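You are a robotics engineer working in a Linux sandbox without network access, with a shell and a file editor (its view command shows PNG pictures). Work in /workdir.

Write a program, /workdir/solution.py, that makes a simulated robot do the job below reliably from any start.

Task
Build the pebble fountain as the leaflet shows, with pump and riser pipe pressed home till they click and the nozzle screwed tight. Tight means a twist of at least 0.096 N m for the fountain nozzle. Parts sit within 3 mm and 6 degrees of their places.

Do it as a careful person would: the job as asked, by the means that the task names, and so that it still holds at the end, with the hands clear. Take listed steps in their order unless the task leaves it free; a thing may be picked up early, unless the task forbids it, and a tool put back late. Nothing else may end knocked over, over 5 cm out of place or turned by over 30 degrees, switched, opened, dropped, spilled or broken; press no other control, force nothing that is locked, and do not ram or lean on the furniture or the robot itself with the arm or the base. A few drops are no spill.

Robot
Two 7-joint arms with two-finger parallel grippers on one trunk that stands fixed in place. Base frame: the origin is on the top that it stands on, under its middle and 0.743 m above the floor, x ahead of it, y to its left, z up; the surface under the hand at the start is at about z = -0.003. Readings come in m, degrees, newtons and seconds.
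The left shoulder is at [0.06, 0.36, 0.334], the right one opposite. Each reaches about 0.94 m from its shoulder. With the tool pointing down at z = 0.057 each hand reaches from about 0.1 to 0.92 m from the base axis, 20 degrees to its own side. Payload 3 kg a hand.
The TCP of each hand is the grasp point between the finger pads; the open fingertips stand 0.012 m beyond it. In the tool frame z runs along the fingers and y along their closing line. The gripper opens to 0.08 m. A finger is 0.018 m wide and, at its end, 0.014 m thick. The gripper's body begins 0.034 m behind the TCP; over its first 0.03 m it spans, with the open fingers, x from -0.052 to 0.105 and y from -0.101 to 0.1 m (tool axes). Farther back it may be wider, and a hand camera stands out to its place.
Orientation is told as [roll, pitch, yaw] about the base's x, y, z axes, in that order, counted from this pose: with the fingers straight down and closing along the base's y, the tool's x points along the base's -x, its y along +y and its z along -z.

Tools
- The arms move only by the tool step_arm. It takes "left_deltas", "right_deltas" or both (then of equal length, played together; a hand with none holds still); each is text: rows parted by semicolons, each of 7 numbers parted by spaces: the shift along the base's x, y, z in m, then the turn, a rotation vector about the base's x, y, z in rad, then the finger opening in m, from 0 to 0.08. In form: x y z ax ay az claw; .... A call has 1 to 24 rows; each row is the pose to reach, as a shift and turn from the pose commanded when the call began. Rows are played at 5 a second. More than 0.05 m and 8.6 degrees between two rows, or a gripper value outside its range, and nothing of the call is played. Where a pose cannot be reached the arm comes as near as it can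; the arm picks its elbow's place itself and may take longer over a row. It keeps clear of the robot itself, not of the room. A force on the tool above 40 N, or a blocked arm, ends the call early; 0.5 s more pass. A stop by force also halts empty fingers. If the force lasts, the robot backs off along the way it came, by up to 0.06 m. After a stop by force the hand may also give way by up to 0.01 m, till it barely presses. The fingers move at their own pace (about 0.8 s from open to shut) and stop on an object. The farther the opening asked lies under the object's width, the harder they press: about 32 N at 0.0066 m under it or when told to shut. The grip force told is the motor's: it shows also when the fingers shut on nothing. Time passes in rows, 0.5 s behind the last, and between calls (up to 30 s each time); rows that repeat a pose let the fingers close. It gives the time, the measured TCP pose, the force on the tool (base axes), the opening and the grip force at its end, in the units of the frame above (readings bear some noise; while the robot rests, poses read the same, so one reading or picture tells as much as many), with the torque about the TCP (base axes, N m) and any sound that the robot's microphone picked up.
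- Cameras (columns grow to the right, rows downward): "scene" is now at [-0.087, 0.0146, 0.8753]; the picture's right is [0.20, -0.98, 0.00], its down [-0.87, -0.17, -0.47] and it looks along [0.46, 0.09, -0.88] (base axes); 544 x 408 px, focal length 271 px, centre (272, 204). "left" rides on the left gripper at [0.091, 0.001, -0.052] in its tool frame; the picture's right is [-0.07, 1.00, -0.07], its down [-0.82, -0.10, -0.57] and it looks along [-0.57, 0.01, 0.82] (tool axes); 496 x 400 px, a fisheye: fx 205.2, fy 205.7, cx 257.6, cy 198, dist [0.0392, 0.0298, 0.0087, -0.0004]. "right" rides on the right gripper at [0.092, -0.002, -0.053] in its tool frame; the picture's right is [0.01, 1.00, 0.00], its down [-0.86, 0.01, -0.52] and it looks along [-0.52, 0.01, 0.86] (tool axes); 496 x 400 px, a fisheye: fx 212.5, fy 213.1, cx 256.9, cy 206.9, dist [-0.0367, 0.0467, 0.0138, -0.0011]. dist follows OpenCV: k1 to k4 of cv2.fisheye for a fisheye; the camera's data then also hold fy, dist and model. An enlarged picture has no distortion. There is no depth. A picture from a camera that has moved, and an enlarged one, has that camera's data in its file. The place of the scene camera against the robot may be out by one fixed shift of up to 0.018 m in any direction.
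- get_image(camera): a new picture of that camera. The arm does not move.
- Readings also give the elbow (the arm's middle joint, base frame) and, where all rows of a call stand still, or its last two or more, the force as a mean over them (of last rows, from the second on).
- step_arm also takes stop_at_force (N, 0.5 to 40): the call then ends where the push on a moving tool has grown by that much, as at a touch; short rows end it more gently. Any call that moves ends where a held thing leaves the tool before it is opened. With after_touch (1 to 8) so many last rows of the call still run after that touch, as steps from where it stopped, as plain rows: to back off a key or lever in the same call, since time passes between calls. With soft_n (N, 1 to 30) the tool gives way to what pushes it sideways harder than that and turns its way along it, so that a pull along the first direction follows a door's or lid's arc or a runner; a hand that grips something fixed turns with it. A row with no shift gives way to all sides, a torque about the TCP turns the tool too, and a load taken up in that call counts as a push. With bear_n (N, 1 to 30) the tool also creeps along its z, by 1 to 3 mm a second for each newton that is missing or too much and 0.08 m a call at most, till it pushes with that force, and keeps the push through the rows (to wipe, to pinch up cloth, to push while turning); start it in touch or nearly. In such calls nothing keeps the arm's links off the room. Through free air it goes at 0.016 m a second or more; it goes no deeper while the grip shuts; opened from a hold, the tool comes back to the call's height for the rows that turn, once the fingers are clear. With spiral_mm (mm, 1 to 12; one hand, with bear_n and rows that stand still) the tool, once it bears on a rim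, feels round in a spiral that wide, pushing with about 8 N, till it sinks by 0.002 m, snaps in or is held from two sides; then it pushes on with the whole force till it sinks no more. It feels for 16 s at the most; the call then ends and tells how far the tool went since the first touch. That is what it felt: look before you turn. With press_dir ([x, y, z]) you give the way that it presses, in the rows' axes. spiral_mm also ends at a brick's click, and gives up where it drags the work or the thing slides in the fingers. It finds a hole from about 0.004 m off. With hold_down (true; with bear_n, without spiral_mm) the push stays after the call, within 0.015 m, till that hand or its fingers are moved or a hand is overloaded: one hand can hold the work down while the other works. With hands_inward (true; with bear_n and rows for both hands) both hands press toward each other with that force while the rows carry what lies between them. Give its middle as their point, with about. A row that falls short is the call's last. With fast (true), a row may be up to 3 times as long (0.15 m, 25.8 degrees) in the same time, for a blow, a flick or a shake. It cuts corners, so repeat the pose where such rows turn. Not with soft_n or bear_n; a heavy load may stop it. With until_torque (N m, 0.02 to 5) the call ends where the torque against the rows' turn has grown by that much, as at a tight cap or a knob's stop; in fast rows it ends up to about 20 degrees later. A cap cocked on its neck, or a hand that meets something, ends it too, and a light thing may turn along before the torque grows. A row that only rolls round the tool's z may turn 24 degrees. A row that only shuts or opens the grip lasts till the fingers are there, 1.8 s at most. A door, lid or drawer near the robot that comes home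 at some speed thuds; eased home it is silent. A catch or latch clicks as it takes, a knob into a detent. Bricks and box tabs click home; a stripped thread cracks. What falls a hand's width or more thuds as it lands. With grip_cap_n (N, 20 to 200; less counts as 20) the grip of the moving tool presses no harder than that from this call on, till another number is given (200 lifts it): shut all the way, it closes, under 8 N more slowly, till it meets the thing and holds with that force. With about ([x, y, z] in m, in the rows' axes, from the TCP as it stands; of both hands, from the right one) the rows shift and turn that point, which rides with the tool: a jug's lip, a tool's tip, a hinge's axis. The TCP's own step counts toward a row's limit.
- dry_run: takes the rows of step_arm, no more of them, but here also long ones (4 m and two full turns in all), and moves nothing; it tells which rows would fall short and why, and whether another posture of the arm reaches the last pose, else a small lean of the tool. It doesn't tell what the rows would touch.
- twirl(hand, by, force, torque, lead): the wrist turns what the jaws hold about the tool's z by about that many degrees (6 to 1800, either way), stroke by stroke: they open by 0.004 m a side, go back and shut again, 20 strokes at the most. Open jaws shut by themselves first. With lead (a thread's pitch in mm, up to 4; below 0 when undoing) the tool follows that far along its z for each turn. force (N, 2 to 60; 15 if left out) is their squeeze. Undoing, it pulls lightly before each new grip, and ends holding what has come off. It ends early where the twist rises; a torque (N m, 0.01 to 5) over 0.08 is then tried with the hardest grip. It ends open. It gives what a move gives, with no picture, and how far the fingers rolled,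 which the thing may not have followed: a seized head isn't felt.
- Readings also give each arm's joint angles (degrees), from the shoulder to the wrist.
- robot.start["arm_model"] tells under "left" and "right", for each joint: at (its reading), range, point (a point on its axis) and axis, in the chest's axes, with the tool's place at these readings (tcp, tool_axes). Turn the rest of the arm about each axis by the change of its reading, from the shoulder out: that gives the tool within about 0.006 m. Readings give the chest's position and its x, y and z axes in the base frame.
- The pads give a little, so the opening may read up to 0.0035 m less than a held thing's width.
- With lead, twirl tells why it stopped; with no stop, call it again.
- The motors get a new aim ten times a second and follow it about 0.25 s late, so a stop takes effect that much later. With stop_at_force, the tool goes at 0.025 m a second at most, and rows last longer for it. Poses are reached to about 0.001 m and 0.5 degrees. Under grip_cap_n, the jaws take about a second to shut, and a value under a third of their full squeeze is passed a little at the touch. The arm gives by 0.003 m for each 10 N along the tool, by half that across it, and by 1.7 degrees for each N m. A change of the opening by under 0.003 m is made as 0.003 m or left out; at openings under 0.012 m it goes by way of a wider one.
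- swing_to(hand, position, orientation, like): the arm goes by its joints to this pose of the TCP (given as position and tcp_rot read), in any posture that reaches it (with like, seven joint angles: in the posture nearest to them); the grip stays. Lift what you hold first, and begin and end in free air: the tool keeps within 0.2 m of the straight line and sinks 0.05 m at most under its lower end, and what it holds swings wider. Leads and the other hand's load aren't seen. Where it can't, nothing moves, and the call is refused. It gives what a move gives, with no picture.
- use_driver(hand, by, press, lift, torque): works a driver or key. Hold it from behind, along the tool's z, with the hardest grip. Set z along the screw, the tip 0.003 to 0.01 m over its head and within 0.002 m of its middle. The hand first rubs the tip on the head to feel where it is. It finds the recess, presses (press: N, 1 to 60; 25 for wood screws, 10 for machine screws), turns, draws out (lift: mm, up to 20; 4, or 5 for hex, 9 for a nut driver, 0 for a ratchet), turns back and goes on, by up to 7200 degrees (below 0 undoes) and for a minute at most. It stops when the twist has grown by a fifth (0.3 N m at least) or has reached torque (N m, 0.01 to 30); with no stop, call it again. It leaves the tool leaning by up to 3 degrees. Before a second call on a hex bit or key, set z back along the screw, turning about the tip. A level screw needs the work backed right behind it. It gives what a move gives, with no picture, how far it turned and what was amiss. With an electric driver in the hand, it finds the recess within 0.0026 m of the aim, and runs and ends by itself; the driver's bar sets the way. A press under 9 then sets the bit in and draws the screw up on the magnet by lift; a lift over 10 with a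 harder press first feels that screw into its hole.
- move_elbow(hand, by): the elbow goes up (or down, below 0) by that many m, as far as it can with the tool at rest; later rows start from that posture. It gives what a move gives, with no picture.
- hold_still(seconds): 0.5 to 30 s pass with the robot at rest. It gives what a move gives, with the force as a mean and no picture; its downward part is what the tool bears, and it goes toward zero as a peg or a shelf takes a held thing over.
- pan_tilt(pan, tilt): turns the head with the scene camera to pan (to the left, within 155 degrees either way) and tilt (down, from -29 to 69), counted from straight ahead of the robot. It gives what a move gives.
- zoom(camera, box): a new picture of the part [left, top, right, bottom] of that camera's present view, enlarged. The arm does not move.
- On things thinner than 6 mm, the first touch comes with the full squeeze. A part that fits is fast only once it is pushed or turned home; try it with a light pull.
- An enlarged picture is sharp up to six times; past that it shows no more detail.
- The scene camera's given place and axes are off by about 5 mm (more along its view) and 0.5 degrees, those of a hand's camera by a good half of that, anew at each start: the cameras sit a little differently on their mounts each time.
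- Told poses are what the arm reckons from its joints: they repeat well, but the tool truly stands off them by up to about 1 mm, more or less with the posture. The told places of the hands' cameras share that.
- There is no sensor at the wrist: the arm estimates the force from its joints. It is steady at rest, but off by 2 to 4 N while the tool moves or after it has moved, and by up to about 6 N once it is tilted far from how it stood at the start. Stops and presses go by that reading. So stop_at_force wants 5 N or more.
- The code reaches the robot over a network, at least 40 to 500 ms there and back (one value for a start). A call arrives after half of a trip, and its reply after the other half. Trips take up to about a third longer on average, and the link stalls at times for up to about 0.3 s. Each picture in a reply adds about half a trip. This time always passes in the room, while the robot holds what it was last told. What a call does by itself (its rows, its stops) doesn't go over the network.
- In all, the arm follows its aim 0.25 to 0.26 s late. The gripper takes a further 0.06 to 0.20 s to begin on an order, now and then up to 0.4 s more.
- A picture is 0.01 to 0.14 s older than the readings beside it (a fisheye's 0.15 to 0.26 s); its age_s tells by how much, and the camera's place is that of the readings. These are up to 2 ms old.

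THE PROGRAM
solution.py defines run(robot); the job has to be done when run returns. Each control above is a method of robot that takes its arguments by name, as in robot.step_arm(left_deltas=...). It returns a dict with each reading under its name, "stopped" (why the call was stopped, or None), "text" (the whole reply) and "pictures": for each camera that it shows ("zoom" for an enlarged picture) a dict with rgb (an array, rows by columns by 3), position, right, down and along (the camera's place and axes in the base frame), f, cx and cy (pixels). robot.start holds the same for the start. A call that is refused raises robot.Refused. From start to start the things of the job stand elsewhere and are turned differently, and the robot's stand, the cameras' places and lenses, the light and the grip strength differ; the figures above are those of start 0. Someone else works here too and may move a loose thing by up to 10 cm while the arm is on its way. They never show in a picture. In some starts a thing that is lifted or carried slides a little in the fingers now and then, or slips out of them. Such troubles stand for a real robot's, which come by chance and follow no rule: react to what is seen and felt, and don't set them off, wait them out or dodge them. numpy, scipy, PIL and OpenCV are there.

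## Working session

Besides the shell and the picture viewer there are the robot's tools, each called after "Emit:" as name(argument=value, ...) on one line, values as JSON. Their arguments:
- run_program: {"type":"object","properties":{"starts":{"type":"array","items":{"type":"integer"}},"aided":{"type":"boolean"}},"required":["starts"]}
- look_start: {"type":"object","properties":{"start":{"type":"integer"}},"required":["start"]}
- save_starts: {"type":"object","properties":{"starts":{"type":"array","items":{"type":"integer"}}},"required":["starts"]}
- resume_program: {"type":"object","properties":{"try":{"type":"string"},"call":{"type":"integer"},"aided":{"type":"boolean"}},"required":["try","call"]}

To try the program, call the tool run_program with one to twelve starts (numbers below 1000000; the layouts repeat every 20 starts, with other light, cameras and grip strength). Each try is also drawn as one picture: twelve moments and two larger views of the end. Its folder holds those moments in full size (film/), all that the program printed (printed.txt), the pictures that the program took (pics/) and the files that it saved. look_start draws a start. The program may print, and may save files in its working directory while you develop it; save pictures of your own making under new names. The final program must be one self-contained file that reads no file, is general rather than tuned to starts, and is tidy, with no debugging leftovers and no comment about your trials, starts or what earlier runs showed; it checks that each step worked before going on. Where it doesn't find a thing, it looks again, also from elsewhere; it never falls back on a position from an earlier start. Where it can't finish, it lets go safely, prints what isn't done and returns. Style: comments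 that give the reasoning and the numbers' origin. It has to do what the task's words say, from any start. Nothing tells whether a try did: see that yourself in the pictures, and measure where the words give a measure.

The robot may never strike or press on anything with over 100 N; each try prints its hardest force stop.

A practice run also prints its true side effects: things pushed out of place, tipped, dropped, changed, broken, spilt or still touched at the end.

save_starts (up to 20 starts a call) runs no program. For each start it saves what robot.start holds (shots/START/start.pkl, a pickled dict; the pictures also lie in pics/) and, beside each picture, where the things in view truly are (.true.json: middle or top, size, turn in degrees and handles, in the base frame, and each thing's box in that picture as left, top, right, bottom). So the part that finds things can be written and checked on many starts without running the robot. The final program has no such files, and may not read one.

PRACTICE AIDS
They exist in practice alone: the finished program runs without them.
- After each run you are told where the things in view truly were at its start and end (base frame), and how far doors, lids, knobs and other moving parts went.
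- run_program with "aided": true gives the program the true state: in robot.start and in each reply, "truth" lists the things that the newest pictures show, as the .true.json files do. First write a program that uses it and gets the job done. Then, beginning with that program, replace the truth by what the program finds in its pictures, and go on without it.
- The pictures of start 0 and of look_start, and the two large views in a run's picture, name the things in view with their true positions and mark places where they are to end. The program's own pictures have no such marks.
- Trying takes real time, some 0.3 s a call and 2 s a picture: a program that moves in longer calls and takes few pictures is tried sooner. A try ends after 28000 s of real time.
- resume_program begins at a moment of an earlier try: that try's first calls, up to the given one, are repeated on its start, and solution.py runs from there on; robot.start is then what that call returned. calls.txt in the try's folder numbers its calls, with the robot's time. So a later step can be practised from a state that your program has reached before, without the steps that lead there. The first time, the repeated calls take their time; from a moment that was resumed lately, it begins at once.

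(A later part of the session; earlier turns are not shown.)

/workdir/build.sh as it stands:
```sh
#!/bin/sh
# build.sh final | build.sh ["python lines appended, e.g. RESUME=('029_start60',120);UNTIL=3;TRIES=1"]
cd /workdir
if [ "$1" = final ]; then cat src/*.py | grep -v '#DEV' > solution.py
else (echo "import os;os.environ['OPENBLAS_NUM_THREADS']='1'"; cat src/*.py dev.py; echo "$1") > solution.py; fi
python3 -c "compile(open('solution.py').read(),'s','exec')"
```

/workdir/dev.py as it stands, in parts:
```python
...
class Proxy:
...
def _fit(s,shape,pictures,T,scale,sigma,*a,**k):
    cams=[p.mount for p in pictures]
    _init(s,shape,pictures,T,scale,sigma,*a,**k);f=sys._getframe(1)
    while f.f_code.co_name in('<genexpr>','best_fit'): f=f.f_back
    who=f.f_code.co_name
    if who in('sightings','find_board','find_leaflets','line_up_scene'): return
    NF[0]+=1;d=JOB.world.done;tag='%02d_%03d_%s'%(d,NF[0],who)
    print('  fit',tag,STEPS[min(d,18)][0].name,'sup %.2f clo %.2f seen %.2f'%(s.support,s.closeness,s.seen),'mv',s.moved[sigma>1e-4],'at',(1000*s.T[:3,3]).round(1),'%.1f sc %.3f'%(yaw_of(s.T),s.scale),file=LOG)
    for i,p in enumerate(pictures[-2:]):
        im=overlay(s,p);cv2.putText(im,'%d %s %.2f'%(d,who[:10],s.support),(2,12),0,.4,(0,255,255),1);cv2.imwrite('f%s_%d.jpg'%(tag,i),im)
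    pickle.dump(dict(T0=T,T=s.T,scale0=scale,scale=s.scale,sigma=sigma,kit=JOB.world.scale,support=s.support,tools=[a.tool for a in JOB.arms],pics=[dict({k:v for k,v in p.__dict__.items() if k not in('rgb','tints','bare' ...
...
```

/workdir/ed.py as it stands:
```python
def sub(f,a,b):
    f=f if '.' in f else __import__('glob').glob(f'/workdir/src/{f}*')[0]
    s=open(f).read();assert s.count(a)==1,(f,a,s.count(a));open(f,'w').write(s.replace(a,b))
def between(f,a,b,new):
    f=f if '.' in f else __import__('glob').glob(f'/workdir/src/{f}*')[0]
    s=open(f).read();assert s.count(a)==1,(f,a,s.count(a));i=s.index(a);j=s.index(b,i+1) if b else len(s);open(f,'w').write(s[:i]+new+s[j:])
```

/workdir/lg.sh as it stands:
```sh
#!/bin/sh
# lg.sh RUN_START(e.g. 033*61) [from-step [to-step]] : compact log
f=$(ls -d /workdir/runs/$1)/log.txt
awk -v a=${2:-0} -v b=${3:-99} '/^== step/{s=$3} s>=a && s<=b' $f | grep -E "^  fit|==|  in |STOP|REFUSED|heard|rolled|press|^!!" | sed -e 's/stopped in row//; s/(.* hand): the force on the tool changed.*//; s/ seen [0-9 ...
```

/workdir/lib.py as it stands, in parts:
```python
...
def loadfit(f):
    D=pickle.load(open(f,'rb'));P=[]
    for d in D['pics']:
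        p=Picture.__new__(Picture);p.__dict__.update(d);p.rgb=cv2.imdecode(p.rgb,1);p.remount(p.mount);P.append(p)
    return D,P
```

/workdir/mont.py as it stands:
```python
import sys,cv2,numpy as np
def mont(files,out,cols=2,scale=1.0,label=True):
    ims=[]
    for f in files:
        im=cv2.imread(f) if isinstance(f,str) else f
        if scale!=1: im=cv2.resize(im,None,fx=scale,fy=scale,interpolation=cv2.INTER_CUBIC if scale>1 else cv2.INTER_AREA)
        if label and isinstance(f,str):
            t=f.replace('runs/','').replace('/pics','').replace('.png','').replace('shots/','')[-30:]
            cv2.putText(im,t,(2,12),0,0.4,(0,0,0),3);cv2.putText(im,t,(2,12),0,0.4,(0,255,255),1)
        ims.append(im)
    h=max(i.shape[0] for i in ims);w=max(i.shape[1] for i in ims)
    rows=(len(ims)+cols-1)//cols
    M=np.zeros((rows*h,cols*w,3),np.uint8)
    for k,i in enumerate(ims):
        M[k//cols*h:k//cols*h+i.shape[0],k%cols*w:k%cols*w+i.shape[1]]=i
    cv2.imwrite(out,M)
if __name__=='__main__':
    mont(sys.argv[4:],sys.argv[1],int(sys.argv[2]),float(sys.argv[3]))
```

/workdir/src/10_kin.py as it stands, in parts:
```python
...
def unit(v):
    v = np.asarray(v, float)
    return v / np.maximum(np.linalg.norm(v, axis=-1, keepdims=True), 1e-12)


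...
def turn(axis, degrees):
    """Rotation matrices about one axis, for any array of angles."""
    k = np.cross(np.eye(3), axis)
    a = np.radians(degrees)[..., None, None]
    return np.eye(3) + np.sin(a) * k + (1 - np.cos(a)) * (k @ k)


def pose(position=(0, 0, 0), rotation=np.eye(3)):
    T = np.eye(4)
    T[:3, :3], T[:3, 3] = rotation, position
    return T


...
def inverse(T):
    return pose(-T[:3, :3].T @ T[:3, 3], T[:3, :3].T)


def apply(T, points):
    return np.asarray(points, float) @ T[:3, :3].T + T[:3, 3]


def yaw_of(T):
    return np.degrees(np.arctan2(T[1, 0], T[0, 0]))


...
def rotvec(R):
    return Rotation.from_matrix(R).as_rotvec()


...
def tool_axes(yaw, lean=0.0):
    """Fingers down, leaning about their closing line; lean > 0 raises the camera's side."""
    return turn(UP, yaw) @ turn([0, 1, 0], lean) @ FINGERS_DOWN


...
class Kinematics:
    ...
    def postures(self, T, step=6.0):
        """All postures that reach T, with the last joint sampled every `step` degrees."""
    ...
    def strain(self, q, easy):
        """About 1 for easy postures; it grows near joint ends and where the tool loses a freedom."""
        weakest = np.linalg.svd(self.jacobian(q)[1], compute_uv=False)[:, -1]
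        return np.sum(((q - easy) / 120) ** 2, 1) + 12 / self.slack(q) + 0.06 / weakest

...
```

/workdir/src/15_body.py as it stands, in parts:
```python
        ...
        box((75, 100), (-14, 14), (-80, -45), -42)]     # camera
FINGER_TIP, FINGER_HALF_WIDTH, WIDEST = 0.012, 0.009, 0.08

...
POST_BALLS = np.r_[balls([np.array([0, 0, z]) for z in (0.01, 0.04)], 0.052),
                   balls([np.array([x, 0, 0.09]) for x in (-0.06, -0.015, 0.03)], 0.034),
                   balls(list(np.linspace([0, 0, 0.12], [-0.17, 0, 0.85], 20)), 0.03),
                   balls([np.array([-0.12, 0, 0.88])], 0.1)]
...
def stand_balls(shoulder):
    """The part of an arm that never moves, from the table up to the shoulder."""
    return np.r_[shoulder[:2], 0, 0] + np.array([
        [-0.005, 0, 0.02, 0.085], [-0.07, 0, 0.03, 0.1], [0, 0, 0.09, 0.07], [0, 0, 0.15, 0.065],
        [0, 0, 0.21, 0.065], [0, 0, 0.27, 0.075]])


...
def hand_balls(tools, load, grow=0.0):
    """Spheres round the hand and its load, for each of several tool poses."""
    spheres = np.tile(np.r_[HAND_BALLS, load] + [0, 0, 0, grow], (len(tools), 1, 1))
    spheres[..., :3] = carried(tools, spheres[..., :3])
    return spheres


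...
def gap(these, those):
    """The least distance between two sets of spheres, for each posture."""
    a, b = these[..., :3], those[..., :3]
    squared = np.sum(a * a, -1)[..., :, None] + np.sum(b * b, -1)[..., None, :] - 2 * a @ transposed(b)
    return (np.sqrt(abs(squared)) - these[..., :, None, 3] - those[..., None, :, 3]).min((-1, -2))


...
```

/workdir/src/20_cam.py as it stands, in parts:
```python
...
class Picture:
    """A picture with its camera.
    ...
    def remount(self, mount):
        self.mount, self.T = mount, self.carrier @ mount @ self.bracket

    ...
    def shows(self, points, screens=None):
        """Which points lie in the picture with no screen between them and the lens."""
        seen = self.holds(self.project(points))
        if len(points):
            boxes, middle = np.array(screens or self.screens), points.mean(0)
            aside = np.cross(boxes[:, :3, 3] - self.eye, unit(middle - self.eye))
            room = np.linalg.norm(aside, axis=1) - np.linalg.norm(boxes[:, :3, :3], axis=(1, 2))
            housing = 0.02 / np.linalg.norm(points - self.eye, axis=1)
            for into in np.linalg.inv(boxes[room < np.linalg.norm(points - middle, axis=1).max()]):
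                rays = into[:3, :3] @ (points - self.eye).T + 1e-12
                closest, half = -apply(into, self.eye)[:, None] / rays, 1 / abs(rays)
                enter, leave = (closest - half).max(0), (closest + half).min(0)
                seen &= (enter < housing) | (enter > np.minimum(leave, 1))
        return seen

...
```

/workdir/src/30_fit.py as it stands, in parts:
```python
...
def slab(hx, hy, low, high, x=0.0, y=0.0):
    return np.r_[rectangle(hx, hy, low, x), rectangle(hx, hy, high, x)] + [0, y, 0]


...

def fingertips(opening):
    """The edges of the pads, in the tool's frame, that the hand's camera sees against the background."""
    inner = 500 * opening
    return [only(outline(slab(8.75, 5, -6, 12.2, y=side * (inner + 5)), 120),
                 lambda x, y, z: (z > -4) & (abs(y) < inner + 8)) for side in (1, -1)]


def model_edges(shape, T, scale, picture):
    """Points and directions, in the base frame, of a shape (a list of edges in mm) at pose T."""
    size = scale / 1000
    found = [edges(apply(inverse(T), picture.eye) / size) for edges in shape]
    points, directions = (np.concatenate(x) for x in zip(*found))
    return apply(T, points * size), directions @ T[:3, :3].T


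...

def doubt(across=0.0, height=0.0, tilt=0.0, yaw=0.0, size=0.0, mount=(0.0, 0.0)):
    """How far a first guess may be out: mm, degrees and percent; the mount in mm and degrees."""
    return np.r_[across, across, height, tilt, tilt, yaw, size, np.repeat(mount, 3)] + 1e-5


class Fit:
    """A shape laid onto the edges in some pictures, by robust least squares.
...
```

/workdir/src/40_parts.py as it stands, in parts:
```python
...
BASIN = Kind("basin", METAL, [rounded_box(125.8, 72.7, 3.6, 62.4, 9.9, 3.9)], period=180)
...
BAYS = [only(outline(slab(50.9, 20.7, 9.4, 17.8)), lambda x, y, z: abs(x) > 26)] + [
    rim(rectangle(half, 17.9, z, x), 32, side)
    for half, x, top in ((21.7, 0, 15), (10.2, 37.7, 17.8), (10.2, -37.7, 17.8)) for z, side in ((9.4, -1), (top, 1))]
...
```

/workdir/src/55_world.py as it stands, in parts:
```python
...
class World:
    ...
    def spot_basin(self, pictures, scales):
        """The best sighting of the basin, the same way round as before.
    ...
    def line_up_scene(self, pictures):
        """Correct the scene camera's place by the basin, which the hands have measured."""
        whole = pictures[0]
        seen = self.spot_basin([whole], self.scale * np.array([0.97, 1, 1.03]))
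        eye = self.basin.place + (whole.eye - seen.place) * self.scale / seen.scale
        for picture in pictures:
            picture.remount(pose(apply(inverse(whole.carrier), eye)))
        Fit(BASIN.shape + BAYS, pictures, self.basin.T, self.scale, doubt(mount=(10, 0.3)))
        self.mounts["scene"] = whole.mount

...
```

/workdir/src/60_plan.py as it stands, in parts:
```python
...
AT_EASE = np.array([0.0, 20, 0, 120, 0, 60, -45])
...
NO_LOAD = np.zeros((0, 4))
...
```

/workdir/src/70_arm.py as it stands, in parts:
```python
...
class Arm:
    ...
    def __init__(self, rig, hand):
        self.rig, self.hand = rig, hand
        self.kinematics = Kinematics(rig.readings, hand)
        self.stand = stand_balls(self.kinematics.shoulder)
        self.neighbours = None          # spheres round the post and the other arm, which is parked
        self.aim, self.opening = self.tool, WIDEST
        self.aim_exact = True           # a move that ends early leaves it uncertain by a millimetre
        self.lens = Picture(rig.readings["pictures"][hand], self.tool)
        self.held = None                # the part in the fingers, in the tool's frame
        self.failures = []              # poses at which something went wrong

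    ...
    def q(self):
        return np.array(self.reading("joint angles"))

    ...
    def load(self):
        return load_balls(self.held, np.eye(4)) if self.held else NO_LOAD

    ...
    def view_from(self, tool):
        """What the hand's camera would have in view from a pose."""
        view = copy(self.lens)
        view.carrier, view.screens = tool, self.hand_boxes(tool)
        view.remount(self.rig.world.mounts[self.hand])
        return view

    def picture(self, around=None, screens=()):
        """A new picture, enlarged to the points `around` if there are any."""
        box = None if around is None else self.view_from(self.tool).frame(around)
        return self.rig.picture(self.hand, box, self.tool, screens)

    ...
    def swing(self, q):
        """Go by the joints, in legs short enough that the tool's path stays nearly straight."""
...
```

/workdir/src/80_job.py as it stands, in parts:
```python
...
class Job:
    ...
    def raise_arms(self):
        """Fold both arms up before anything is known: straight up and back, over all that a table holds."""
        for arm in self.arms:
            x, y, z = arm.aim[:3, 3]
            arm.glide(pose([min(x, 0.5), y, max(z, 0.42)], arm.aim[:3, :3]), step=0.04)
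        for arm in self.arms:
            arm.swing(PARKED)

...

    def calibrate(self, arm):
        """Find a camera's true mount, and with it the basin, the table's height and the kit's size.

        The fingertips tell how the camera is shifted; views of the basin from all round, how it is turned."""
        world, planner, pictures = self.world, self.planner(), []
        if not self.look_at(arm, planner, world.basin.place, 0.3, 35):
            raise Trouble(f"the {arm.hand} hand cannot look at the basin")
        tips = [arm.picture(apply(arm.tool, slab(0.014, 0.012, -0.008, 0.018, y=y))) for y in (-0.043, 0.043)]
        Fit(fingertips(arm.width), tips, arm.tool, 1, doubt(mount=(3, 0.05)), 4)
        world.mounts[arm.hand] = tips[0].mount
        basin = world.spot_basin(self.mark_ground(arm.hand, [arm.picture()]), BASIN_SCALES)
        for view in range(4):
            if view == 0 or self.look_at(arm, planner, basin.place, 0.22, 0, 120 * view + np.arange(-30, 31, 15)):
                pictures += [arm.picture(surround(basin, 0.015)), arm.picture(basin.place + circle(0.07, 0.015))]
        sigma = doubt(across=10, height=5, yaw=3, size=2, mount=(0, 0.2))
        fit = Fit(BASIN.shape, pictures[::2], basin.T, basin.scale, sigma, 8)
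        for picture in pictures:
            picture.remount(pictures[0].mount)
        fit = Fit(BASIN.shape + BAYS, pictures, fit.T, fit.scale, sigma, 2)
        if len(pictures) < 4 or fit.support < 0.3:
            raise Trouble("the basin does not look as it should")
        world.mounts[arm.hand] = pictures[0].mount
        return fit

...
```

```bash
cd /workdir && cat > tmp/e.py <<'E'
from ed import *
between('30',"def fingertips(opening):","def model_edges",'''def line(a, b):
    """A straight edge, less its corners."""
    points = np.linspace(a, b, int(np.linalg.norm(b - a)))[1:-1]
    return lambda eye: (points, np.tile(unit(b - a), (len(points), 1)))


def fingertips(opening):
    """The edges of the dark pads and their white backs, in the tool's frame, as the hand's camera sees them."""
    edges = np.array([[[8.75, 9.2, 8.8], [8.75, 9.3, -5.3]], [[8.75, 13.8, 9.3], [8.75, 14.15, -5.4]],
                      [[8.75, 8, -5.5], [-8.75, 8.3, -5.2]], [[-8.75, 8.3, -5.2], [-8.75, 0, -5.2]],
                      [[-8.75, 0, -5.2], [-8.75, 0, 1.4]], [[6.7, 0, 11.4], [6.7, 13, 11.4]]]) + [0, 500 * opening, 0]
    return [line(*edge * [1, side, 1]) for edge in edges for side in (1, -1)]


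''')
sub('30','''mount=(0.0, 0.0)):
    """How far a first guess may be out: mm, degrees and percent; the mount in mm and degrees."""
    return np.r_[across, across, height, tilt, tilt, yaw, size, np.repeat(mount, 3)] + 1e-5''','''mount=(0.0, 0.0, 0.0)):
    """How far a first guess may be out, in mm, degrees and percent; for the mount: shift, aim and roll."""
    return np.r_[across, across, height, tilt, tilt, yaw, size, np.repeat(mount, (3, 2, 1))] + 1e-5''')
sub('55',"mount=(10, 0.3)","mount=(10, 0.3, 0.3)")
sub('20',"        if len(points):\n","        if len(points) and self.screens:\n")
sub('15',"FINGER_TIP, FINGER_HALF","SIGHT = pose(rotation=turn([0, 1, 0], -58))  # the tool's frame, turned so that z runs from the camera to the pads\nFINGER_TIP, FINGER_HALF")
sub('70','Picture(rig.readings["pictures"][hand], self.tool)','Picture(rig.readings["pictures"][hand], self.tool @ SIGHT)')
sub('70',"view.carrier, view.screens = tool, ","view.carrier, view.screens = tool @ SIGHT, ")
sub('70',"box, self.tool, screens)","box, self.tool @ SIGHT, screens)")
between('80',"        tips = [arm.picture(apply","        basin = world.spot_basin(self.mark",'''        self.sight_fingertips(arm)
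''')
sub('80','''    def calibrate(self, arm):
        """Find a camera's true mount, and with it the basin, the table's height and the kit's size.

        The fingertips tell how the camera is shifted; views of the basin from all round, how it is turned."""
''','''    def sight_fingertips(self, arm):
        """The fingertips tell how the camera is shifted on its mount, and how it is rolled."""
        pictures = [arm.picture(apply(arm.tool, slab(0.014, 0.012, -0.008, 0.018, y=y))) for y in (-0.043, 0.043)]
        found = []
        for shift in product(np.linspace(-0.005, 0.005, 5), repeat=2):
            for picture in pictures:
                picture.screens = []
                picture.remount(pose([*shift, 0]))
            fit = Fit(fingertips(arm.width), pictures, arm.tool, 1, doubt(mount=(3, 0, 0.4)), 2)
            found.append((fit.closeness, pictures[0].mount))
        self.world.mounts[arm.hand] = max(found, key=first)[1]

    def calibrate(self, arm):
        """Views of the basin from all round give the camera's true aim, the table's height and the kit's size."""
''')
sub('80',"mount=(0, 0.2))","mount=(0, 0.3, 0))")
sub('dev.py',"'line_up_scene')","'line_up_scene','sight_fingertips')")
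E
./py tmp/e.py; cat > tmp/l.py <<'E'
from lib import *
from types import SimpleNamespace as NS
import glob
for r in ['030_start60']+['033_start%d'%s for s in range(61,66)]:
  for a,b in (('001','003'),('004','006')):
    D,P=loadfit(f'runs/{r}/f00_{a}_calibrate.pkl');E,Q=loadfit(f'runs/{r}/f00_{b}_calibrate.pkl')
    for p in P+Q: p.carrier=p.carrier@SIGHT;p.bracket=inverse(SIGHT)@p.bracket
    it=iter(P);J=NS(world=NS(mounts={}));Job.sight_fingertips(J,NS(picture=lambda x:next(it),tool=D['T'],width=.08,hand=0));M=J.world.mounts[0]
    for p in P+Q: p.remount(M)
    f0=Fit(fingertips(.08),P,D['T'],1,doubt(),.4)
    out=''
    for sh in (0,1):
      for p in Q: p.remount(M)
      sg=doubt(across=10,height=5,yaw=3,size=2,mount=(sh,.3,0))
      f=Fit(BASIN.shape,Q[::2],E['T'],1,sg,8)
      for p in Q: p.remount(Q[0].mount)
      f=Fit(BASIN.shape+BAYS,Q,f.T,f.scale,sg,2)
      out+=' | %.2f %s %.2f %.3f %s'%(f.closeness,(1000*f.T[:3,3]).round(1),yaw_of(f.T),f.scale,(1000*(Q[0].mount-M)[:3,3]).round(1) if sh else np.degrees(rotvec(Q[0].mount[:3,:3])).round(2))
    print(r[-2:],'%.2f'%f0.closeness,(1000*M[:3,3]).round(1),out)
E
./py tmp/l.py
```

```text
60 0.73 [-0.3 -0.5 -0.1]  | 0.62 [406.  141.6  -2. ] -99.92 0.993 [ 0.2  -0.16 -0.19] | 0.65 [406.  141.7  -2.6] -99.94 0.996 [ 0.6  0.1 -0.7]
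60 0.76 [-0.9  0.2 -1.8]  | 0.68 [406.1 141.4  -2.4] -99.87 0.994 [-0.3   0.03 -0.43] | 0.68 [406.1 141.4  -2.4] -99.90 0.995 [-0.1  0.1 -0.1]
61 0.74 [ 3.9 -0.5 -1.4]  | 0.68 [374.4 143.   -1.9] -98.22 1.026 [0.24 0.04 0.05] | 0.71 [374.4 143.   -1.6] -98.12 1.027 [-0.7 -0.4 -0.3]
61 0.46 [-5.9 -0.9 -1.5]  | 0.53 [374.5 143.1  -0.5] -97.16 1.003 [-1.15  0.52 -0.22] | 0.72 [374.4 143.2  -1.5] -97.80 1.021 [ 0.1  1.9 -4. ]
62 0.75 [1.4 0.4 1.9]  | 0.71 [367.1 -10.1  -6.9] -90.95 1.015 [-0.06  0.05 -0.21] | 0.72 [367.1 -10.1  -6.8] -90.96 1.016 [-0.4  0.  -0.3]
62 0.75 [-1.7 -4.5  0.3]  | 0.69 [367.9 -10.1  -6. ] -91.23 1.012 [0.01 0.02 0.41] | 0.70 [367.9 -10.   -5.7] -91.17 1.010 [-0.2 -0.3  0.6]
63 0.77 [2.8 0.8 1.3]  | 0.66 [ 393.2 -199.3   -3.7] -86.34 0.999 [-0.03  0.15  0.15] | 0.69 [ 393.2 -199.4   -3.3] -86.25 0.998 [-0.6 -0.5  0.3]
63 0.75 [0.7 0.7 6.1]  | 0.72 [ 392.6 -199.6   -2.5] -86.29 0.995 [0.02 0.15 0.05] | 0.72 [ 392.6 -199.6   -2.3] -86.32 0.998 [-0.6  0.1 -0.7]
64 0.76 [ 1.4 -0.5  0.5]  | 0.75 [227.2 113.6  -6.3] -175.28 0.999 [ 0.25 -0.08  0.02] | 0.78 [227.2 113.7  -6.8] -175.27 1.000 [0.6 0.1 0. ]
64 0.75 [ 0.3 -1.8  0.4]  | 0.74 [227.1 113.2  -5. ] -174.98 0.996 [0.13 0.14 0.05] | 0.75 [227.1 113.3  -5. ] -174.93 0.997 [ 0.  -0.2 -0.1]
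65 0.74 [ 2.2  2.1 -0.8]  | 0.68 [383.7  85.   -8.6] -107.03 0.963 [-0.07 -0.11 -0.05] | 0.68 [383.7  85.1  -8.7] -107.12 0.964 [ 0.   0.4 -0.2]
65 0.73 [-0.8  1.1  2. ]  | 0.74 [384.2  84.7  -8.5] -106.98 0.962 [-0.23  0.19 -0.07] | 0.75 [384.2  84.6  -8.4] -106.86 0.960 [ 0.1 -0.6  0.7]
```

```bash
cd /workdir && cat > tmp/e.py <<'E'
from ed import *
between('80',"        found = []\n        for shift in product","        self.world.mounts[arm.hand] = max",'''        found, steps = [], np.linspace(-0.009, 0.009, 7)
        for shift in sorted(product(steps, steps, steps[1::2]), key=np.linalg.norm):
            for picture in pictures:
                picture.screens = []
                picture.remount(pose(shift))
            fit = Fit(fingertips(arm.width), pictures, arm.tool, 1, doubt(mount=(3, 0, 0.4)), 2)
            found.append((fit.closeness, pictures[0].mount))
            if fit.closeness > 0.68:  # laid on the wrong edges, it reaches about 0.45
                break
''')
sub('80',"mount=(0, 0.3, 0))","mount=(0.3, 0.3, 0))")
E
./py tmp/e.py; cat > tmp/probe.py <<'E'
def run(robot):
    import re
    job=Job(Proxy(robot));job.raise_arms();out=[];shown=0
    for arm in job.arms[:1]:
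        for yaw in (0,45,90,135,180,270):
            T0=pose([.4,0.05,.38],tool_axes(yaw,0));q=arm.kinematics.postures(T0);q=q[np.argmin(arm.kinematics.strain(q,AT_EASE))]
            try: arm.swing(q)
            except Trouble as e: print(yaw,e);continue
            for name,c,phis in (('own',(.06,.36),(-30,-75,-100)),('other',(.06,-.36),(30,70,100)),('post',(0,0),(0,45,90))):
                for phi in phis:
                    for z in (.015,.12):
                        d=np.array([np.cos(np.radians(phi)),np.sin(np.radians(phi)),0]);end=np.r_[c,z]+.07*d;st=np.r_[c,z]+(.2 if abs(phi)>80 else .25)*d
                        mid=np.array([.3,st[1],.2])
                        text='; '.join(' '.join('%.4f'%v for v in [*(p-arm.aim[:3,3]),0,0,0,.04]) for p in (mid,st,end))
                        r=robot.dry_run(left_deltas=text);out.append((yaw,name,phi,z,st,end,r['text']))
                        if shown<2: print(r['text'][:500]);shown+=1
    pickle.dump(out,open('probe.pkl','wb'))
E
./build.sh "$(cat tmp/probe.py)"; sed -n '/^def tool_axes/,/^$/p;/def strain/,/^$/p' src/10_kin.py
```

```text
def tool_axes(yaw, lean=0.0):
    """Fingers down, leaning about their closing line; lean > 0 raises the camera's side."""
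    return turn(UP, yaw) @ turn([0, 1, 0], lean) @ FINGERS_DOWN

    def strain(self, q, easy):
        """About 1 for easy postures; it grows near joint ends and where the tool loses a freedom."""
        weakest = np.linalg.svd(self.jacobian(q)[1], compute_uv=False)[:, -1]
        return np.sum(((q - easy) / 120) ** 2, 1) + 12 / self.slack(q) + 0.06 / weakest
```

Emit:
run_program(starts=[65], aided=true)

```text
start 65: the program ran to its end; ended at 34 s after 118 calls; force stops 0; side effects: none; picture: runs/034_start65/film.png
truly, at the start (base frame, m): fountain basin middle [0.384, 0.085, 0.021], turned -107.0 degrees; filter cartridge middle [0.139, 0.061, 0.007], turned -85.0 degrees; filter cartridge middle [0.12, -0.19, 0.007], turned 1.0 degrees; fountain deck middle [0.255, 0.391, 0.001], turned 174.0 degrees; candle cup middle [0.242, -0.352, -0.003], turned -154.0 degrees; tea light middle [0.536, 0.119, -0.001], turned -148.0 degrees; candle cup middle [0.16, -0.264, -0.003], turned 88.0 degrees; tea light middle [0.533, 0.009, -0.001], turned 153.0 degrees; grey pebble middle [0.364, -0.153, 0.0], turned 33.0 degrees; spacer ring middle [0.546, 0.524, -0.003], turned 134.0 degrees; red pebble middle [0.375, -0.267, 0.0], turned -174.0 degrees; spacer ring middle [0.531, 0.241, -0.003], turned -157.0 degrees; white pebble middle [0.195, -0.127, -0.001], turned -156.0 degrees; spacer ring middle [0.591, 0.202, -0.003], turned -141.0 degrees; black pebble middle [0.012, -0.107, -0.001], turned -34.0 degrees; spacer ring middle [0.527, 0.182, -0.003], turned -91.0 degrees
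truly, at the end (base frame, m): fountain basin middle [0.384, 0.085, 0.021], turned -107.0 degrees; filter cartridge middle [0.139, 0.061, 0.007], turned -85.0 degrees; filter cartridge middle [0.12, -0.19, 0.007], turned 1.0 degrees; fountain deck middle [0.255, 0.391, 0.001], turned 174.0 degrees; candle cup middle [0.242, -0.352, -0.003], turned -154.0 degrees; tea light middle [0.536, 0.119, -0.001], turned -148.0 degrees; candle cup middle [0.16, -0.264, -0.003], turned 88.0 degrees; tea light middle [0.533, 0.009, -0.001], turned 153.0 degrees; grey pebble middle [0.364, -0.153, 0.0], turned 33.0 degrees; spacer ring middle [0.546, 0.524, -0.003], turned 134.0 degrees; red pebble middle [0.375, -0.267, 0.0], turned -174.0 degrees; spacer ring middle [0.531, 0.241, -0.003], turned -157.0 degrees; white pebble middle [0.195, -0.127, -0.001], turned -156.0 degrees; spacer ring middle [0.591, 0.202, -0.003], turned -141.0 degrees; black pebble middle [0.012, -0.107, -0.001], turned -34.0 degrees; spacer ring middle [0.527, 0.182, -0.003], turned -91.0 degrees
left hand would fall short: row 3 (row 3: the arm would meet the robot's body; short by 0.127 m and 0.0 degrees; no clear posture reaches the last pose from here)
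left hand would fall short: row 2, 3 (row 2: joint 2, 4 at its end (1 is at the shoulder); short by 0.029 m and 0.0 degrees; no clear posture reaches the last pose from here)
```

```bash
cd /workdir && cat > tmp/l.py <<'E'
from lib import *
import re
out=pickle.load(open('runs/034_start65/probe.pkl','rb'));R={}
for yaw,name,phi,z,st,end,t in out:
    m=re.search(r"row 3 \(row 3: the arm would meet the robot's body; short by ([0-9.]+)",t)
    if not m: R.setdefault((name,phi,z),[]).append('    -      ');continue
    p=end+unit(st-end)*float(m.group(1));T=pose(p,tool_axes(yaw,0));c=dict(own=(.06,.36),other=(.06,-.36),post=(0,0))[name]
    B=POST_BALLS if name=='post' else stand_balls(np.r_[c,0])
    R.setdefault((name,phi,z),[]).append('r%3.0f g%4.0f '%(1000*np.linalg.norm(p[:2]-c),1000*gap(hand_balls(T[None],NO_LOAD),B)[0]))
for k,v in R.items(): print('%-20s'%str(k),' '.join(v))
E
./py tmp/l.py
```

```text
('own', -30, 0.015)  r197 g  35  r205 g  22  r195 g  23      -           -       r194 g  22 
('own', -30, 0.12)       -           -           -           -           -           -      
('own', -75, 0.015)  r206 g  23  r192 g  16  r159 g  25      -       r205 g  22  r212 g  35 
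('own', -75, 0.12)       -           -           -           -           -           -      
('own', -100, 0.015)     -           -           -           -           -           -      
('own', -100, 0.12)      -           -           -           -           -           -      
('other', 30, 0.015) r195 g  33  r212 g  35      -       r205 g  22  r157 g  24  r194 g  22 
('other', 30, 0.12)      -           -           -           -           -           -      
('other', 70, 0.015) r202 g  22  r201 g  31      -       r198 g  22  r204 g  24      -      
('other', 70, 0.12)      -           -           -           -           -           -      
('other', 100, 0.015)     -           -           -           -           -           -      
('other', 100, 0.12)     -           -           -           -           -           -      
('post', 0, 0.015)   r143 g -31  r112 g -15  r147 g -34  r 94 g -30  r 85 g -37  r145 g -36 
('post', 0, 0.12)    r109 g -14  r104 g  14  r171 g  38      -           -       r107 g -22 
('post', 45, 0.015)      -           -           -           -           -           -      
('post', 45, 0.12)       -           -           -           -           -           -      
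('post', 90, 0.015)      -           -           -           -           -           -      
('post', 90, 0.12)       -           -           -           -           -           -      
```

```bash
cd /workdir && ./lg.sh '033*64' 3 3 | head -22; echo; grep -E "^(18[89]|19[0-5]) " runs/033*63/log.txt | cut -c1-120; echo; grep -B7 "^!! the grey pebble slipped" runs/033*61/log.txt | cut -c1-140; grep "05_.*examine" runs/033*61/log.txt | cut -c60-140; echo; grep -E "fit 0[12]_.*(examine|take)" runs/033*64/log.txt | cut -c1-140; echo; ./lg.sh '033*62' 2 2
```

```text
== step 3 pipe call 376
046_examine 0.45 mv [-0.46 0.47 0.37] at [388.6 457. 2.8] -0.0 sc 1.003
047_take 0.89 mv [ 0.28 0.08 -0.78 0.43 -0. -0.39] at [390.1 455. 1.6] -0.0 sc 0.999
048_check_hold 0.37 mv [0.02 0.64 0.23 0.05] at [227.1 115. 105.2] -9.8 sc 0.999
049_check_hold 0.39 mv [ 0.04 0.6 -0.4 0.54 0.15] at [227.1 115. 104.8] -9.8 sc 0.999
050_measure_seat 0.85 mv [ 0.45 0.23 -1.63] at [227.6 113.8 1.5] -175.0 sc 1.003
400 752 glide<feel_down<insert l [226.8 118.1 213.8] F [-0.1, 1.3, 0.6] w 0.0061 STOP 4 
 in pipe: left 29.8 short 0.0 depth 10.0 off [ 0.45 0.23 -1.63] err [ 0.29 -0.08]
052_check_hold 0.35 mv [-0.56 1.17 0.26 0.18] at [227.3 114.4 90.2] -9.9 sc 0.999
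053_check_hold 0.36 mv [-0.97 1.45 0.34 0.54 0.49] at [226.9 114.7 90.5] -9.9 sc 0.999
054_measure_seat 0.84 mv [ 0.38 0.31 -0.95] at [227.6 113.9 2.1] -175.0 sc 1.003
410 766 glide<feel_down<insert l [226.5 117.8 213.8] F [-0.9, 1.8, 1.2] w 0.0061 STOP 4 
 in pipe: left 29.5 short 0.0 depth 10.0 off [ 0.38 0.3 -0.96] err [ 0.4 -0.44]
056_check_hold 0.40 mv [-0.81 0.7 0.33 0.16] at [227.3 114.6 90.8] -9.9 sc 0.999
057_check_hold 0.40 mv [-2.51 5.17 -0.64 2.51 0.98] at [225.6 119.1 90.1] -9.9 sc 0.999
058_measure_seat 0.72 mv [ 0.43 0.28 -1.11] at [227.6 113.9 2. ] -175.0 sc 1.003
420 778 glide<feel_down<insert l [225.7 120.6 222.2] F [-0.7, 0.9, 0.9] w 0.0061 STOP 2 
 in pipe: left 37.6 short 0.0 depth 10.0 off [ 0.43 0.28 -1.12] err [ 0.1 -0.3]
060_check_hold 0.41 mv [-0.51 0.93 0.06 0.1 ] at [226.4 115.8 98.5] -9.8 sc 0.999
061_check_hold 0.37 mv [-0.43 0.82 -0.28 0.34 0.19] at [226.4 115.7 98.2] -9.8 sc 0.999
062_measure_seat 0.88 mv [ 0.55 0.02 -1.49] at [227.7 113.6 1.6] -175.0 sc 1.003
430 791 glide<feel_down<insert l [227. 118.5 221.9] F [-0.1, 0.6, 0.5] w 0.0061 STOP 3 

188 282 glide<move<feel_down<insert l [ 392.4 -199.7  226.7] F [0.2, -1.2, -1.3] w 0.0113  
189 284 glide<feel_down<insert l [ 392.4 -199.7  202.2] F [-1.5, -1.0, 0.0] w 0.0113  
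190 286 glide<feel_down<insert l [ 392.1 -199.5  188.2] F [0.6, 0.6, 2.5] w 0.0113 STOP stopped in row 11 (left hand): t
191 289 press<press_home l [ 393.6 -201.1  187.7] F [-1.3, 0.5, 19.0] w 0.0113  
192 292 press<press_home l [ 393.6 -200.6  176.8] F [-4.5, 4.9, 26.0] w 0.0113  {'heard': 'snap'}
193 293 glide<press_home l [ 393.5 -200.5  176.7] F [-2.2, 2.1, 13.2] w 0.0113  
194 296 jaws<let_go l [ 393.5 -199.6  176.8] F [0.0, -0.1, 0.9] w 0.0277  
195 298 glide<move l [ 392.9 -199.   219.9] F [-2.3, -0.8, -1.2] w 0.0277  

  fit 05_098_take grey pebble sup 0.36 clo 0.23 seen 0.76 mv [-0.69  0.53 -1.58  2.18 -0.46] at [ 355.7 -279.7   -2.6] -174.4 sc 0.998
516 828 glide<move<take r [ 356.5 -277.3   54.8] F [-0.3, 0.5, 0.3] w 0.0525  
517 829 glide<withdraw<take r [ 356.7 -277.4   64.8] F [-1.0, 0.4, 1.3] w 0.0525  
518 830 swing<travel<visit<insert r [ 360.5 -275.6  120.9] F [0.1, 1.6, 1.5] w 0.0 STOP stopped (right hand): the held thing left the tool; 
519 832 swing<travel<visit<insert r [454.8 -62.7 267.1] F [-1.1, -0.2, 4.4] w 0.0  
520 834 swing<travel<visit<insert r [372.1 145.  279.7] F [-2.7, -1.0, 3.7] w 0.0  
521 836 glide<move<visit<insert r [372.4 144.7 279.6] F [-2.9, -1.0, 3.7] w 0.0  
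!! the grey pebble slipped out of the fingers
0 mv [-0.75 -0.03 -0.51 -0.01] at [ 353.7 -277.5   -1.5] -176.6 sc 1.002
0 mv [-0.71 -0.18 -0.09 -2.06] at [ 353.7 -277.7   -1.1] 1.4 sc 1.002
0 mv [-0.57  0.09 -0.8  -1.65] at [ 355.5 -278.5   -1.8] -172.4 sc 1.002
0 mv [ 0.04 -0.24 -0.08 -3.58] at [ 356.1 -278.8   -1.1] 5.7 sc 1.002
0 mv [-0.51 -0.19 -0.42 -2.01] at [191.9  79.5  -1.4] 149.4 sc 1.002
0 mv [-0.52 -0.47 -0.66  0.42] at [191.9  79.2  -1.6] -28.1 sc 1.002
0 mv [ 0.15 -0.7   0.22 -0.75] at [188.4  78.8  -0.8] 150.7 sc 1.002
0 mv [-0.01 -0.57  0.88 -1.48] at [188.3  78.9  -0.1] -30.0 sc 1.002

  fit 01_015_examine filter sup 1.00 clo 0.83 seen 1.00 mv [-0.53  0.63 -0.13 -0.26] at [ 20.  200.1  -7.4] 131.4 sc 1.003
  fit 01_016_examine filter sup 1.00 clo 0.80 seen 1.00 mv [ 0.45 -0.68 -0.78  1.65] at [  92.5 -110.4   -8. ] -1.4 sc 1.003
  fit 01_017_take filter sup 0.90 clo 0.68 seen 0.92 mv [-0.02 -0.4  -0.19 -0.21 -0.05] at [  92.5 -109.3   -7.4] -1.6 sc 1.003
  fit 01_018_examine filter sup 1.00 clo 0.58 seen 1.00 mv [ 0.85  0.5  -0.54  0.23] at [530.3 139.2  -7.8] 5.2 sc 1.003
  fit 01_019_take filter sup 0.85 clo 0.66 seen 0.83 mv [ 0.   -0.09  0.17  0.08  0.03] at [530.  139.4  -7.1] 5.3 sc 1.004
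  fit 02_024_examine filter sup 0.88 clo 0.72 seen 1.00 mv [-0.62  0.53 -0.17 -0.38] at [ 19.9 200.   -7.4] 131.4 sc 1.003
  fit 02_025_take filter sup 0.93 clo 0.85 seen 0.88 mv [0.06 0.18 0.56 0.09 0.16] at [ 19.7 200.5  -6.7] 131.5 sc 1.005
  fit 02_026_examine filter sup 1.00 clo 0.90 seen 1.00 mv [ 0.03  0.08 -0.08  2.07] at [529.1 140.5  -7.3] 5.1 sc 1.003
  fit 02_027_take filter sup 0.97 clo 0.79 seen 0.92 mv [ 0.47 -0.07  0.26  0.24  0.06] at [529.6 140.4  -7. ] 5.3 sc 1.004
  fit 02_028_examine filter sup 0.77 clo 0.62 seen 1.00 mv [-0.22  0.11 -0.05 -5.05] at [535.  167.7  -7.3] 2.3 sc 1.003
  fit 02_029_take filter sup 0.68 clo 0.48 seen 0.83 mv [ 0.28  0.04 -0.13  0.4  -0.03] at [534.7 168.7  -7.4] 2.7 sc 1.003

== step 2 filter call 199
024_examine 0.91 mv [-0.12 -0.01 -2.79 0.56] at [ 184.7 -437. -10.4] 149.7 sc 1.007
!! the fingers did not close on the filter
== step 2 filter call 241
025_examine 1.00 mv [ 0.21 0.22 -3.13 0.05] at [ 203.3 -531.5 -10.7] 147.1 sc 1.007
026_take 0.98 mv [-0.42 0.23 -3.2 0.62 -1.04] at [ 200.5 -530.1 -10.8] 147.7 sc 0.996
!! the right arm finds no clear way
!! the right arm finds no clear way
258 swing_to REFUSED it found no way there; nothing moved
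259 swing_to REFUSED it found no way there; nothing moved
260 swing_to REFUSED it found no way there; nothing moved
261 swing_to REFUSED it found no way there; nothing moved
```

```bash
cd /workdir && sed -n '/^class Search/,/def leaflets/p' src/50_find.py; grep -n "class Trouble" -A3 src/*.py; cat t8.py | head -30; grep -n "def loadworld" -B12 -A12 lib.py
```

```text
class Search:
    """Looks for parts that stand at height z in one picture; `bare` marks the empty ground in it."""

    def __init__(self, picture, bare, z, within=None):
        self.picture, self.bare, self.z = picture, bare, z
        coarse = map_cells(5 * COARSE, z)
        if within is None:
            within = coarse[picture.holds(picture.project(coarse), 0)]
        low, high = within.min(0) - 0.05, within.max(0) + 0.05
        self.cells = np.stack(np.meshgrid(*(np.arange(low[k], high[k], FINE) for k in (0, 1)), [z],
                                          indexing="ij"), -1)[:, :, 0]
        # Ground that shows through a part's hole (13 mm) does not count as ground.
        ground = cv2.medianBlur(np.uint8(picture.marked(self.cells, bare)), 3)
        self.ground = cv2.morphologyEx(ground, cv2.MORPH_OPEN, disc(0.007 / FINE))
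        self.tints = picture.sample(picture.project(self.cells), picture.tints)
        self.inland = 1000 * FINE * cv2.distanceTransform(1 - self.ground, cv2.DIST_L2, 5).clip(0, 999)

    def patches(self, kind, step):
        """Groups of places where an island in the ground is about as wide as the part."""
        body = kind.solids[0]
        half_width, height = np.ptp(body[:, :2], axis=0).min() / 2, body[:, 2].max()
        around = 2 * int((kind.radius + 0.3 * height + 15) / 1000 / FINE) + 1
        # A straight shore leaves this share of ground in the window; an island leaves more.
        shore = 0.5 - self.inland / (1000 * FINE * around)
        fits = cv2.blur(np.float32(self.ground), (around, around)) > shore + 0.05
        fits &= (self.inland > 0.75 * half_width) & (self.inland < 1.15 * half_width + 0.5 * height + 3)
        fits &= cv2.blur(np.float32(kind.coloured(self.tints)), (int(half_width / 500 / FINE),) * 2) > 0.3
        every = max(1, round(step / 1000 / FINE))
        labels, count = ndimage.label(fits[::every, ::every], np.ones((3, 3)))
        eye = self.picture.eye
        for label, window in enumerate(ndimage.find_objects(labels), 1):
            places = self.cells[::every, ::every][window][labels[window] == label]
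            yield places + (eye - places) * [1, 1, 0] * height / 2000 / (eye[2] - self.z)

    def standing_free(self, thing):
        """The share of a thing's silhouette that is not ground and has ground just outside it."""
        picture = self.picture
        inside = picture.silhouette(thing.solids())
        if not inside.any():
            return 0.0
        out = (cv2.distanceTransform(np.uint8(~inside), cv2.DIST_L2, 3) - 1.5) / pixels_per_mm(picture, thing.place)
        # A shiny part tints the ground for some 5 mm around it.
        return self.bare[(out > 3) & (out < 9)].mean() * (1 - self.bare[inside].mean())

    def sightings(self, kind, scales):
        """All that may be such a part, each with a quality of up to 1; of several scales, the best is refined."""
        step = max(2.0, kind.radius / 25)
        yaws = np.linspace(0, 180, int(kind.radius / step) + 4 if kind.period else 1, endpoint=False)
        image = edge_image(self.picture, self.bare, 0.7 + 0.15 * step)
        matches = [(*max((best_match(kind.shape, scale, places, yaws, step, self.picture, image)
                          for scale in scales), key=first), places) for places in self.patches(kind, step)]
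        sigma = doubt(across=2 * step, yaw=10 * bool(kind.period), size=len(scales) - 1)
        found = []
        for score, T, scale, places in sorted(matches, key=first)[-5:]:
            if score > 0.55:
                # The circles of a round part also match each other, so its island's middle is tried too.
                guesses = [T] if kind.period else [T, upright(places.mean(0))]
                fit = best_fit(kind, [self.picture], guesses, scale, sigma, step)
                thing = Thing(kind, fit.T, fit.scale)
                thing.quality = fit.closeness * fit.seen ** 0.5 * (0.2 + 0.8 * self.standing_free(thing))
                thing.pic = self.picture  #DEV
                found.append(thing)
        return found

    def leaflets(self):
src/10_kin.py:17:class Trouble(Exception):
src/10_kin.py-18-    """A step did not work out; the caller may try it again."""
src/10_kin.py-19-
src/10_kin.py-20-
exec(open('lib.py').read())
from multiprocessing import Pool
cv2.setNumThreads(1)
def one(s):
    W,A=loadworld(s);t=time.time();out=[];ims=[]
    for i,st in enumerate(STEPS):
        W.done=i;seat=W.seated(st);c=[p for p in W.loose if p.kind is st[0]]
        m=None
        for tag,how in (('','fitting'),('S','staging')):
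            for p in c:
                pl=Planner(W,A,p);m=getattr(pl,how)(p,seat)
                if m: break
            if m: break
        if m: out.append(tag+m.arm.hand[0]+'%.0f'%(180-tilt_of(m.take.tool))+':%.0f'%m.cost)
        else:
            out.append('XX'+st[0].name[:4]);im=mapimg(Planner(W,A)).copy();u=np.array([1100-1-100,700-1-50])-((p.place[:2]-MAP_FROM)/FINE)[::-1]
            im=cv2.getRectSubPix(im,(200,200),tuple(u));cv2.putText(im,'%d %s'%(s,p.kind.name),(5,15),0,.5,(255,255,255));ims.append(im)
        W.loose.remove(p)
    print(s,'%.0fs'%(time.time()-t),' '.join(out),flush=True);return ims
with Pool(2) as p: ims=sum(p.map(one,[int(a) for a in sys.argv[1:]] or STARTS,1),[])
if ims: mont(ims,'tmp/a.png',7,.9)
31-    W=World();W.basin=Thing(BASIN,upright([*tr['centre'][:2],tr['foot_top_z'][0]],tr['yaw']),tr['size'][0]/.251)
32-    W.basin.T=upright(W.basin.place,-90+wrap(yaw_of(W.basin.T)+90,180));W.line_up_scene(P[:9])
33-    for p in P: p.remount(W.mounts[p.camera]);p.screens+=W.basin.boxes()
34-    return S,P,W
35-exec(open('learn.py').read())
36-
37-KINDS={k.name:k for k in {s[0] for s in STEPS}}
38-class FakeArm:
39-    def __init__(s,start,h):
40-        s.hand=h;s.kinematics=Kinematics(start,h);s.stand=stand_balls(s.kinematics.shoulder);s.failures=[];s.q=PARKED
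41-        o=Kinematics(start,HANDS[h=='left']);T,u,f=arm_balls(o,PARKED)
42-        s.neighbours=np.r_[POST_BALLS,stand_balls(o.shoulder),u[0],f[0],hand_balls(T,NO_LOAD)[0]]
43:def loadworld(s):
44-    D=pickle.load(open(f'tmp/w{s}.pkl','rb'));W=World();W.basin=Thing(BASIN,D['basin'],D['scale']);W.board=Thing(BOARD,D['board'],W.scale);W.clutter=D['clutter'];W.bare=D.get('bare')
45-    W.loose=[Thing(KINDS[n],T,W.scale,q) for n,T,q in D['loose']]
46-    W.leaflets=[Thing(LEAFLET,*l) for l in D.get('leaflets',[])]
47-    return W,[FakeArm(D['start'],h) for h in HANDS]
48-def mapimg(pl):
49-    h=np.clip((pl.heights-pl.world.table)/.35,0,1)**.5
50-    return cv2.applyColorMap(np.uint8(255*h),cv2.COLORMAP_TURBO)[::-1,::-1][50:620,100:1000]
51-
52-def loadfit(f):
53-    D=pickle.load(open(f,'rb'));P=[]
54-    for d in D['pics']:
55-        p=Picture.__new__(Picture);p.__dict__.update(d);p.rgb=cv2.imdecode(p.rgb,1);p.remount(p.mount);P.append(p)
```

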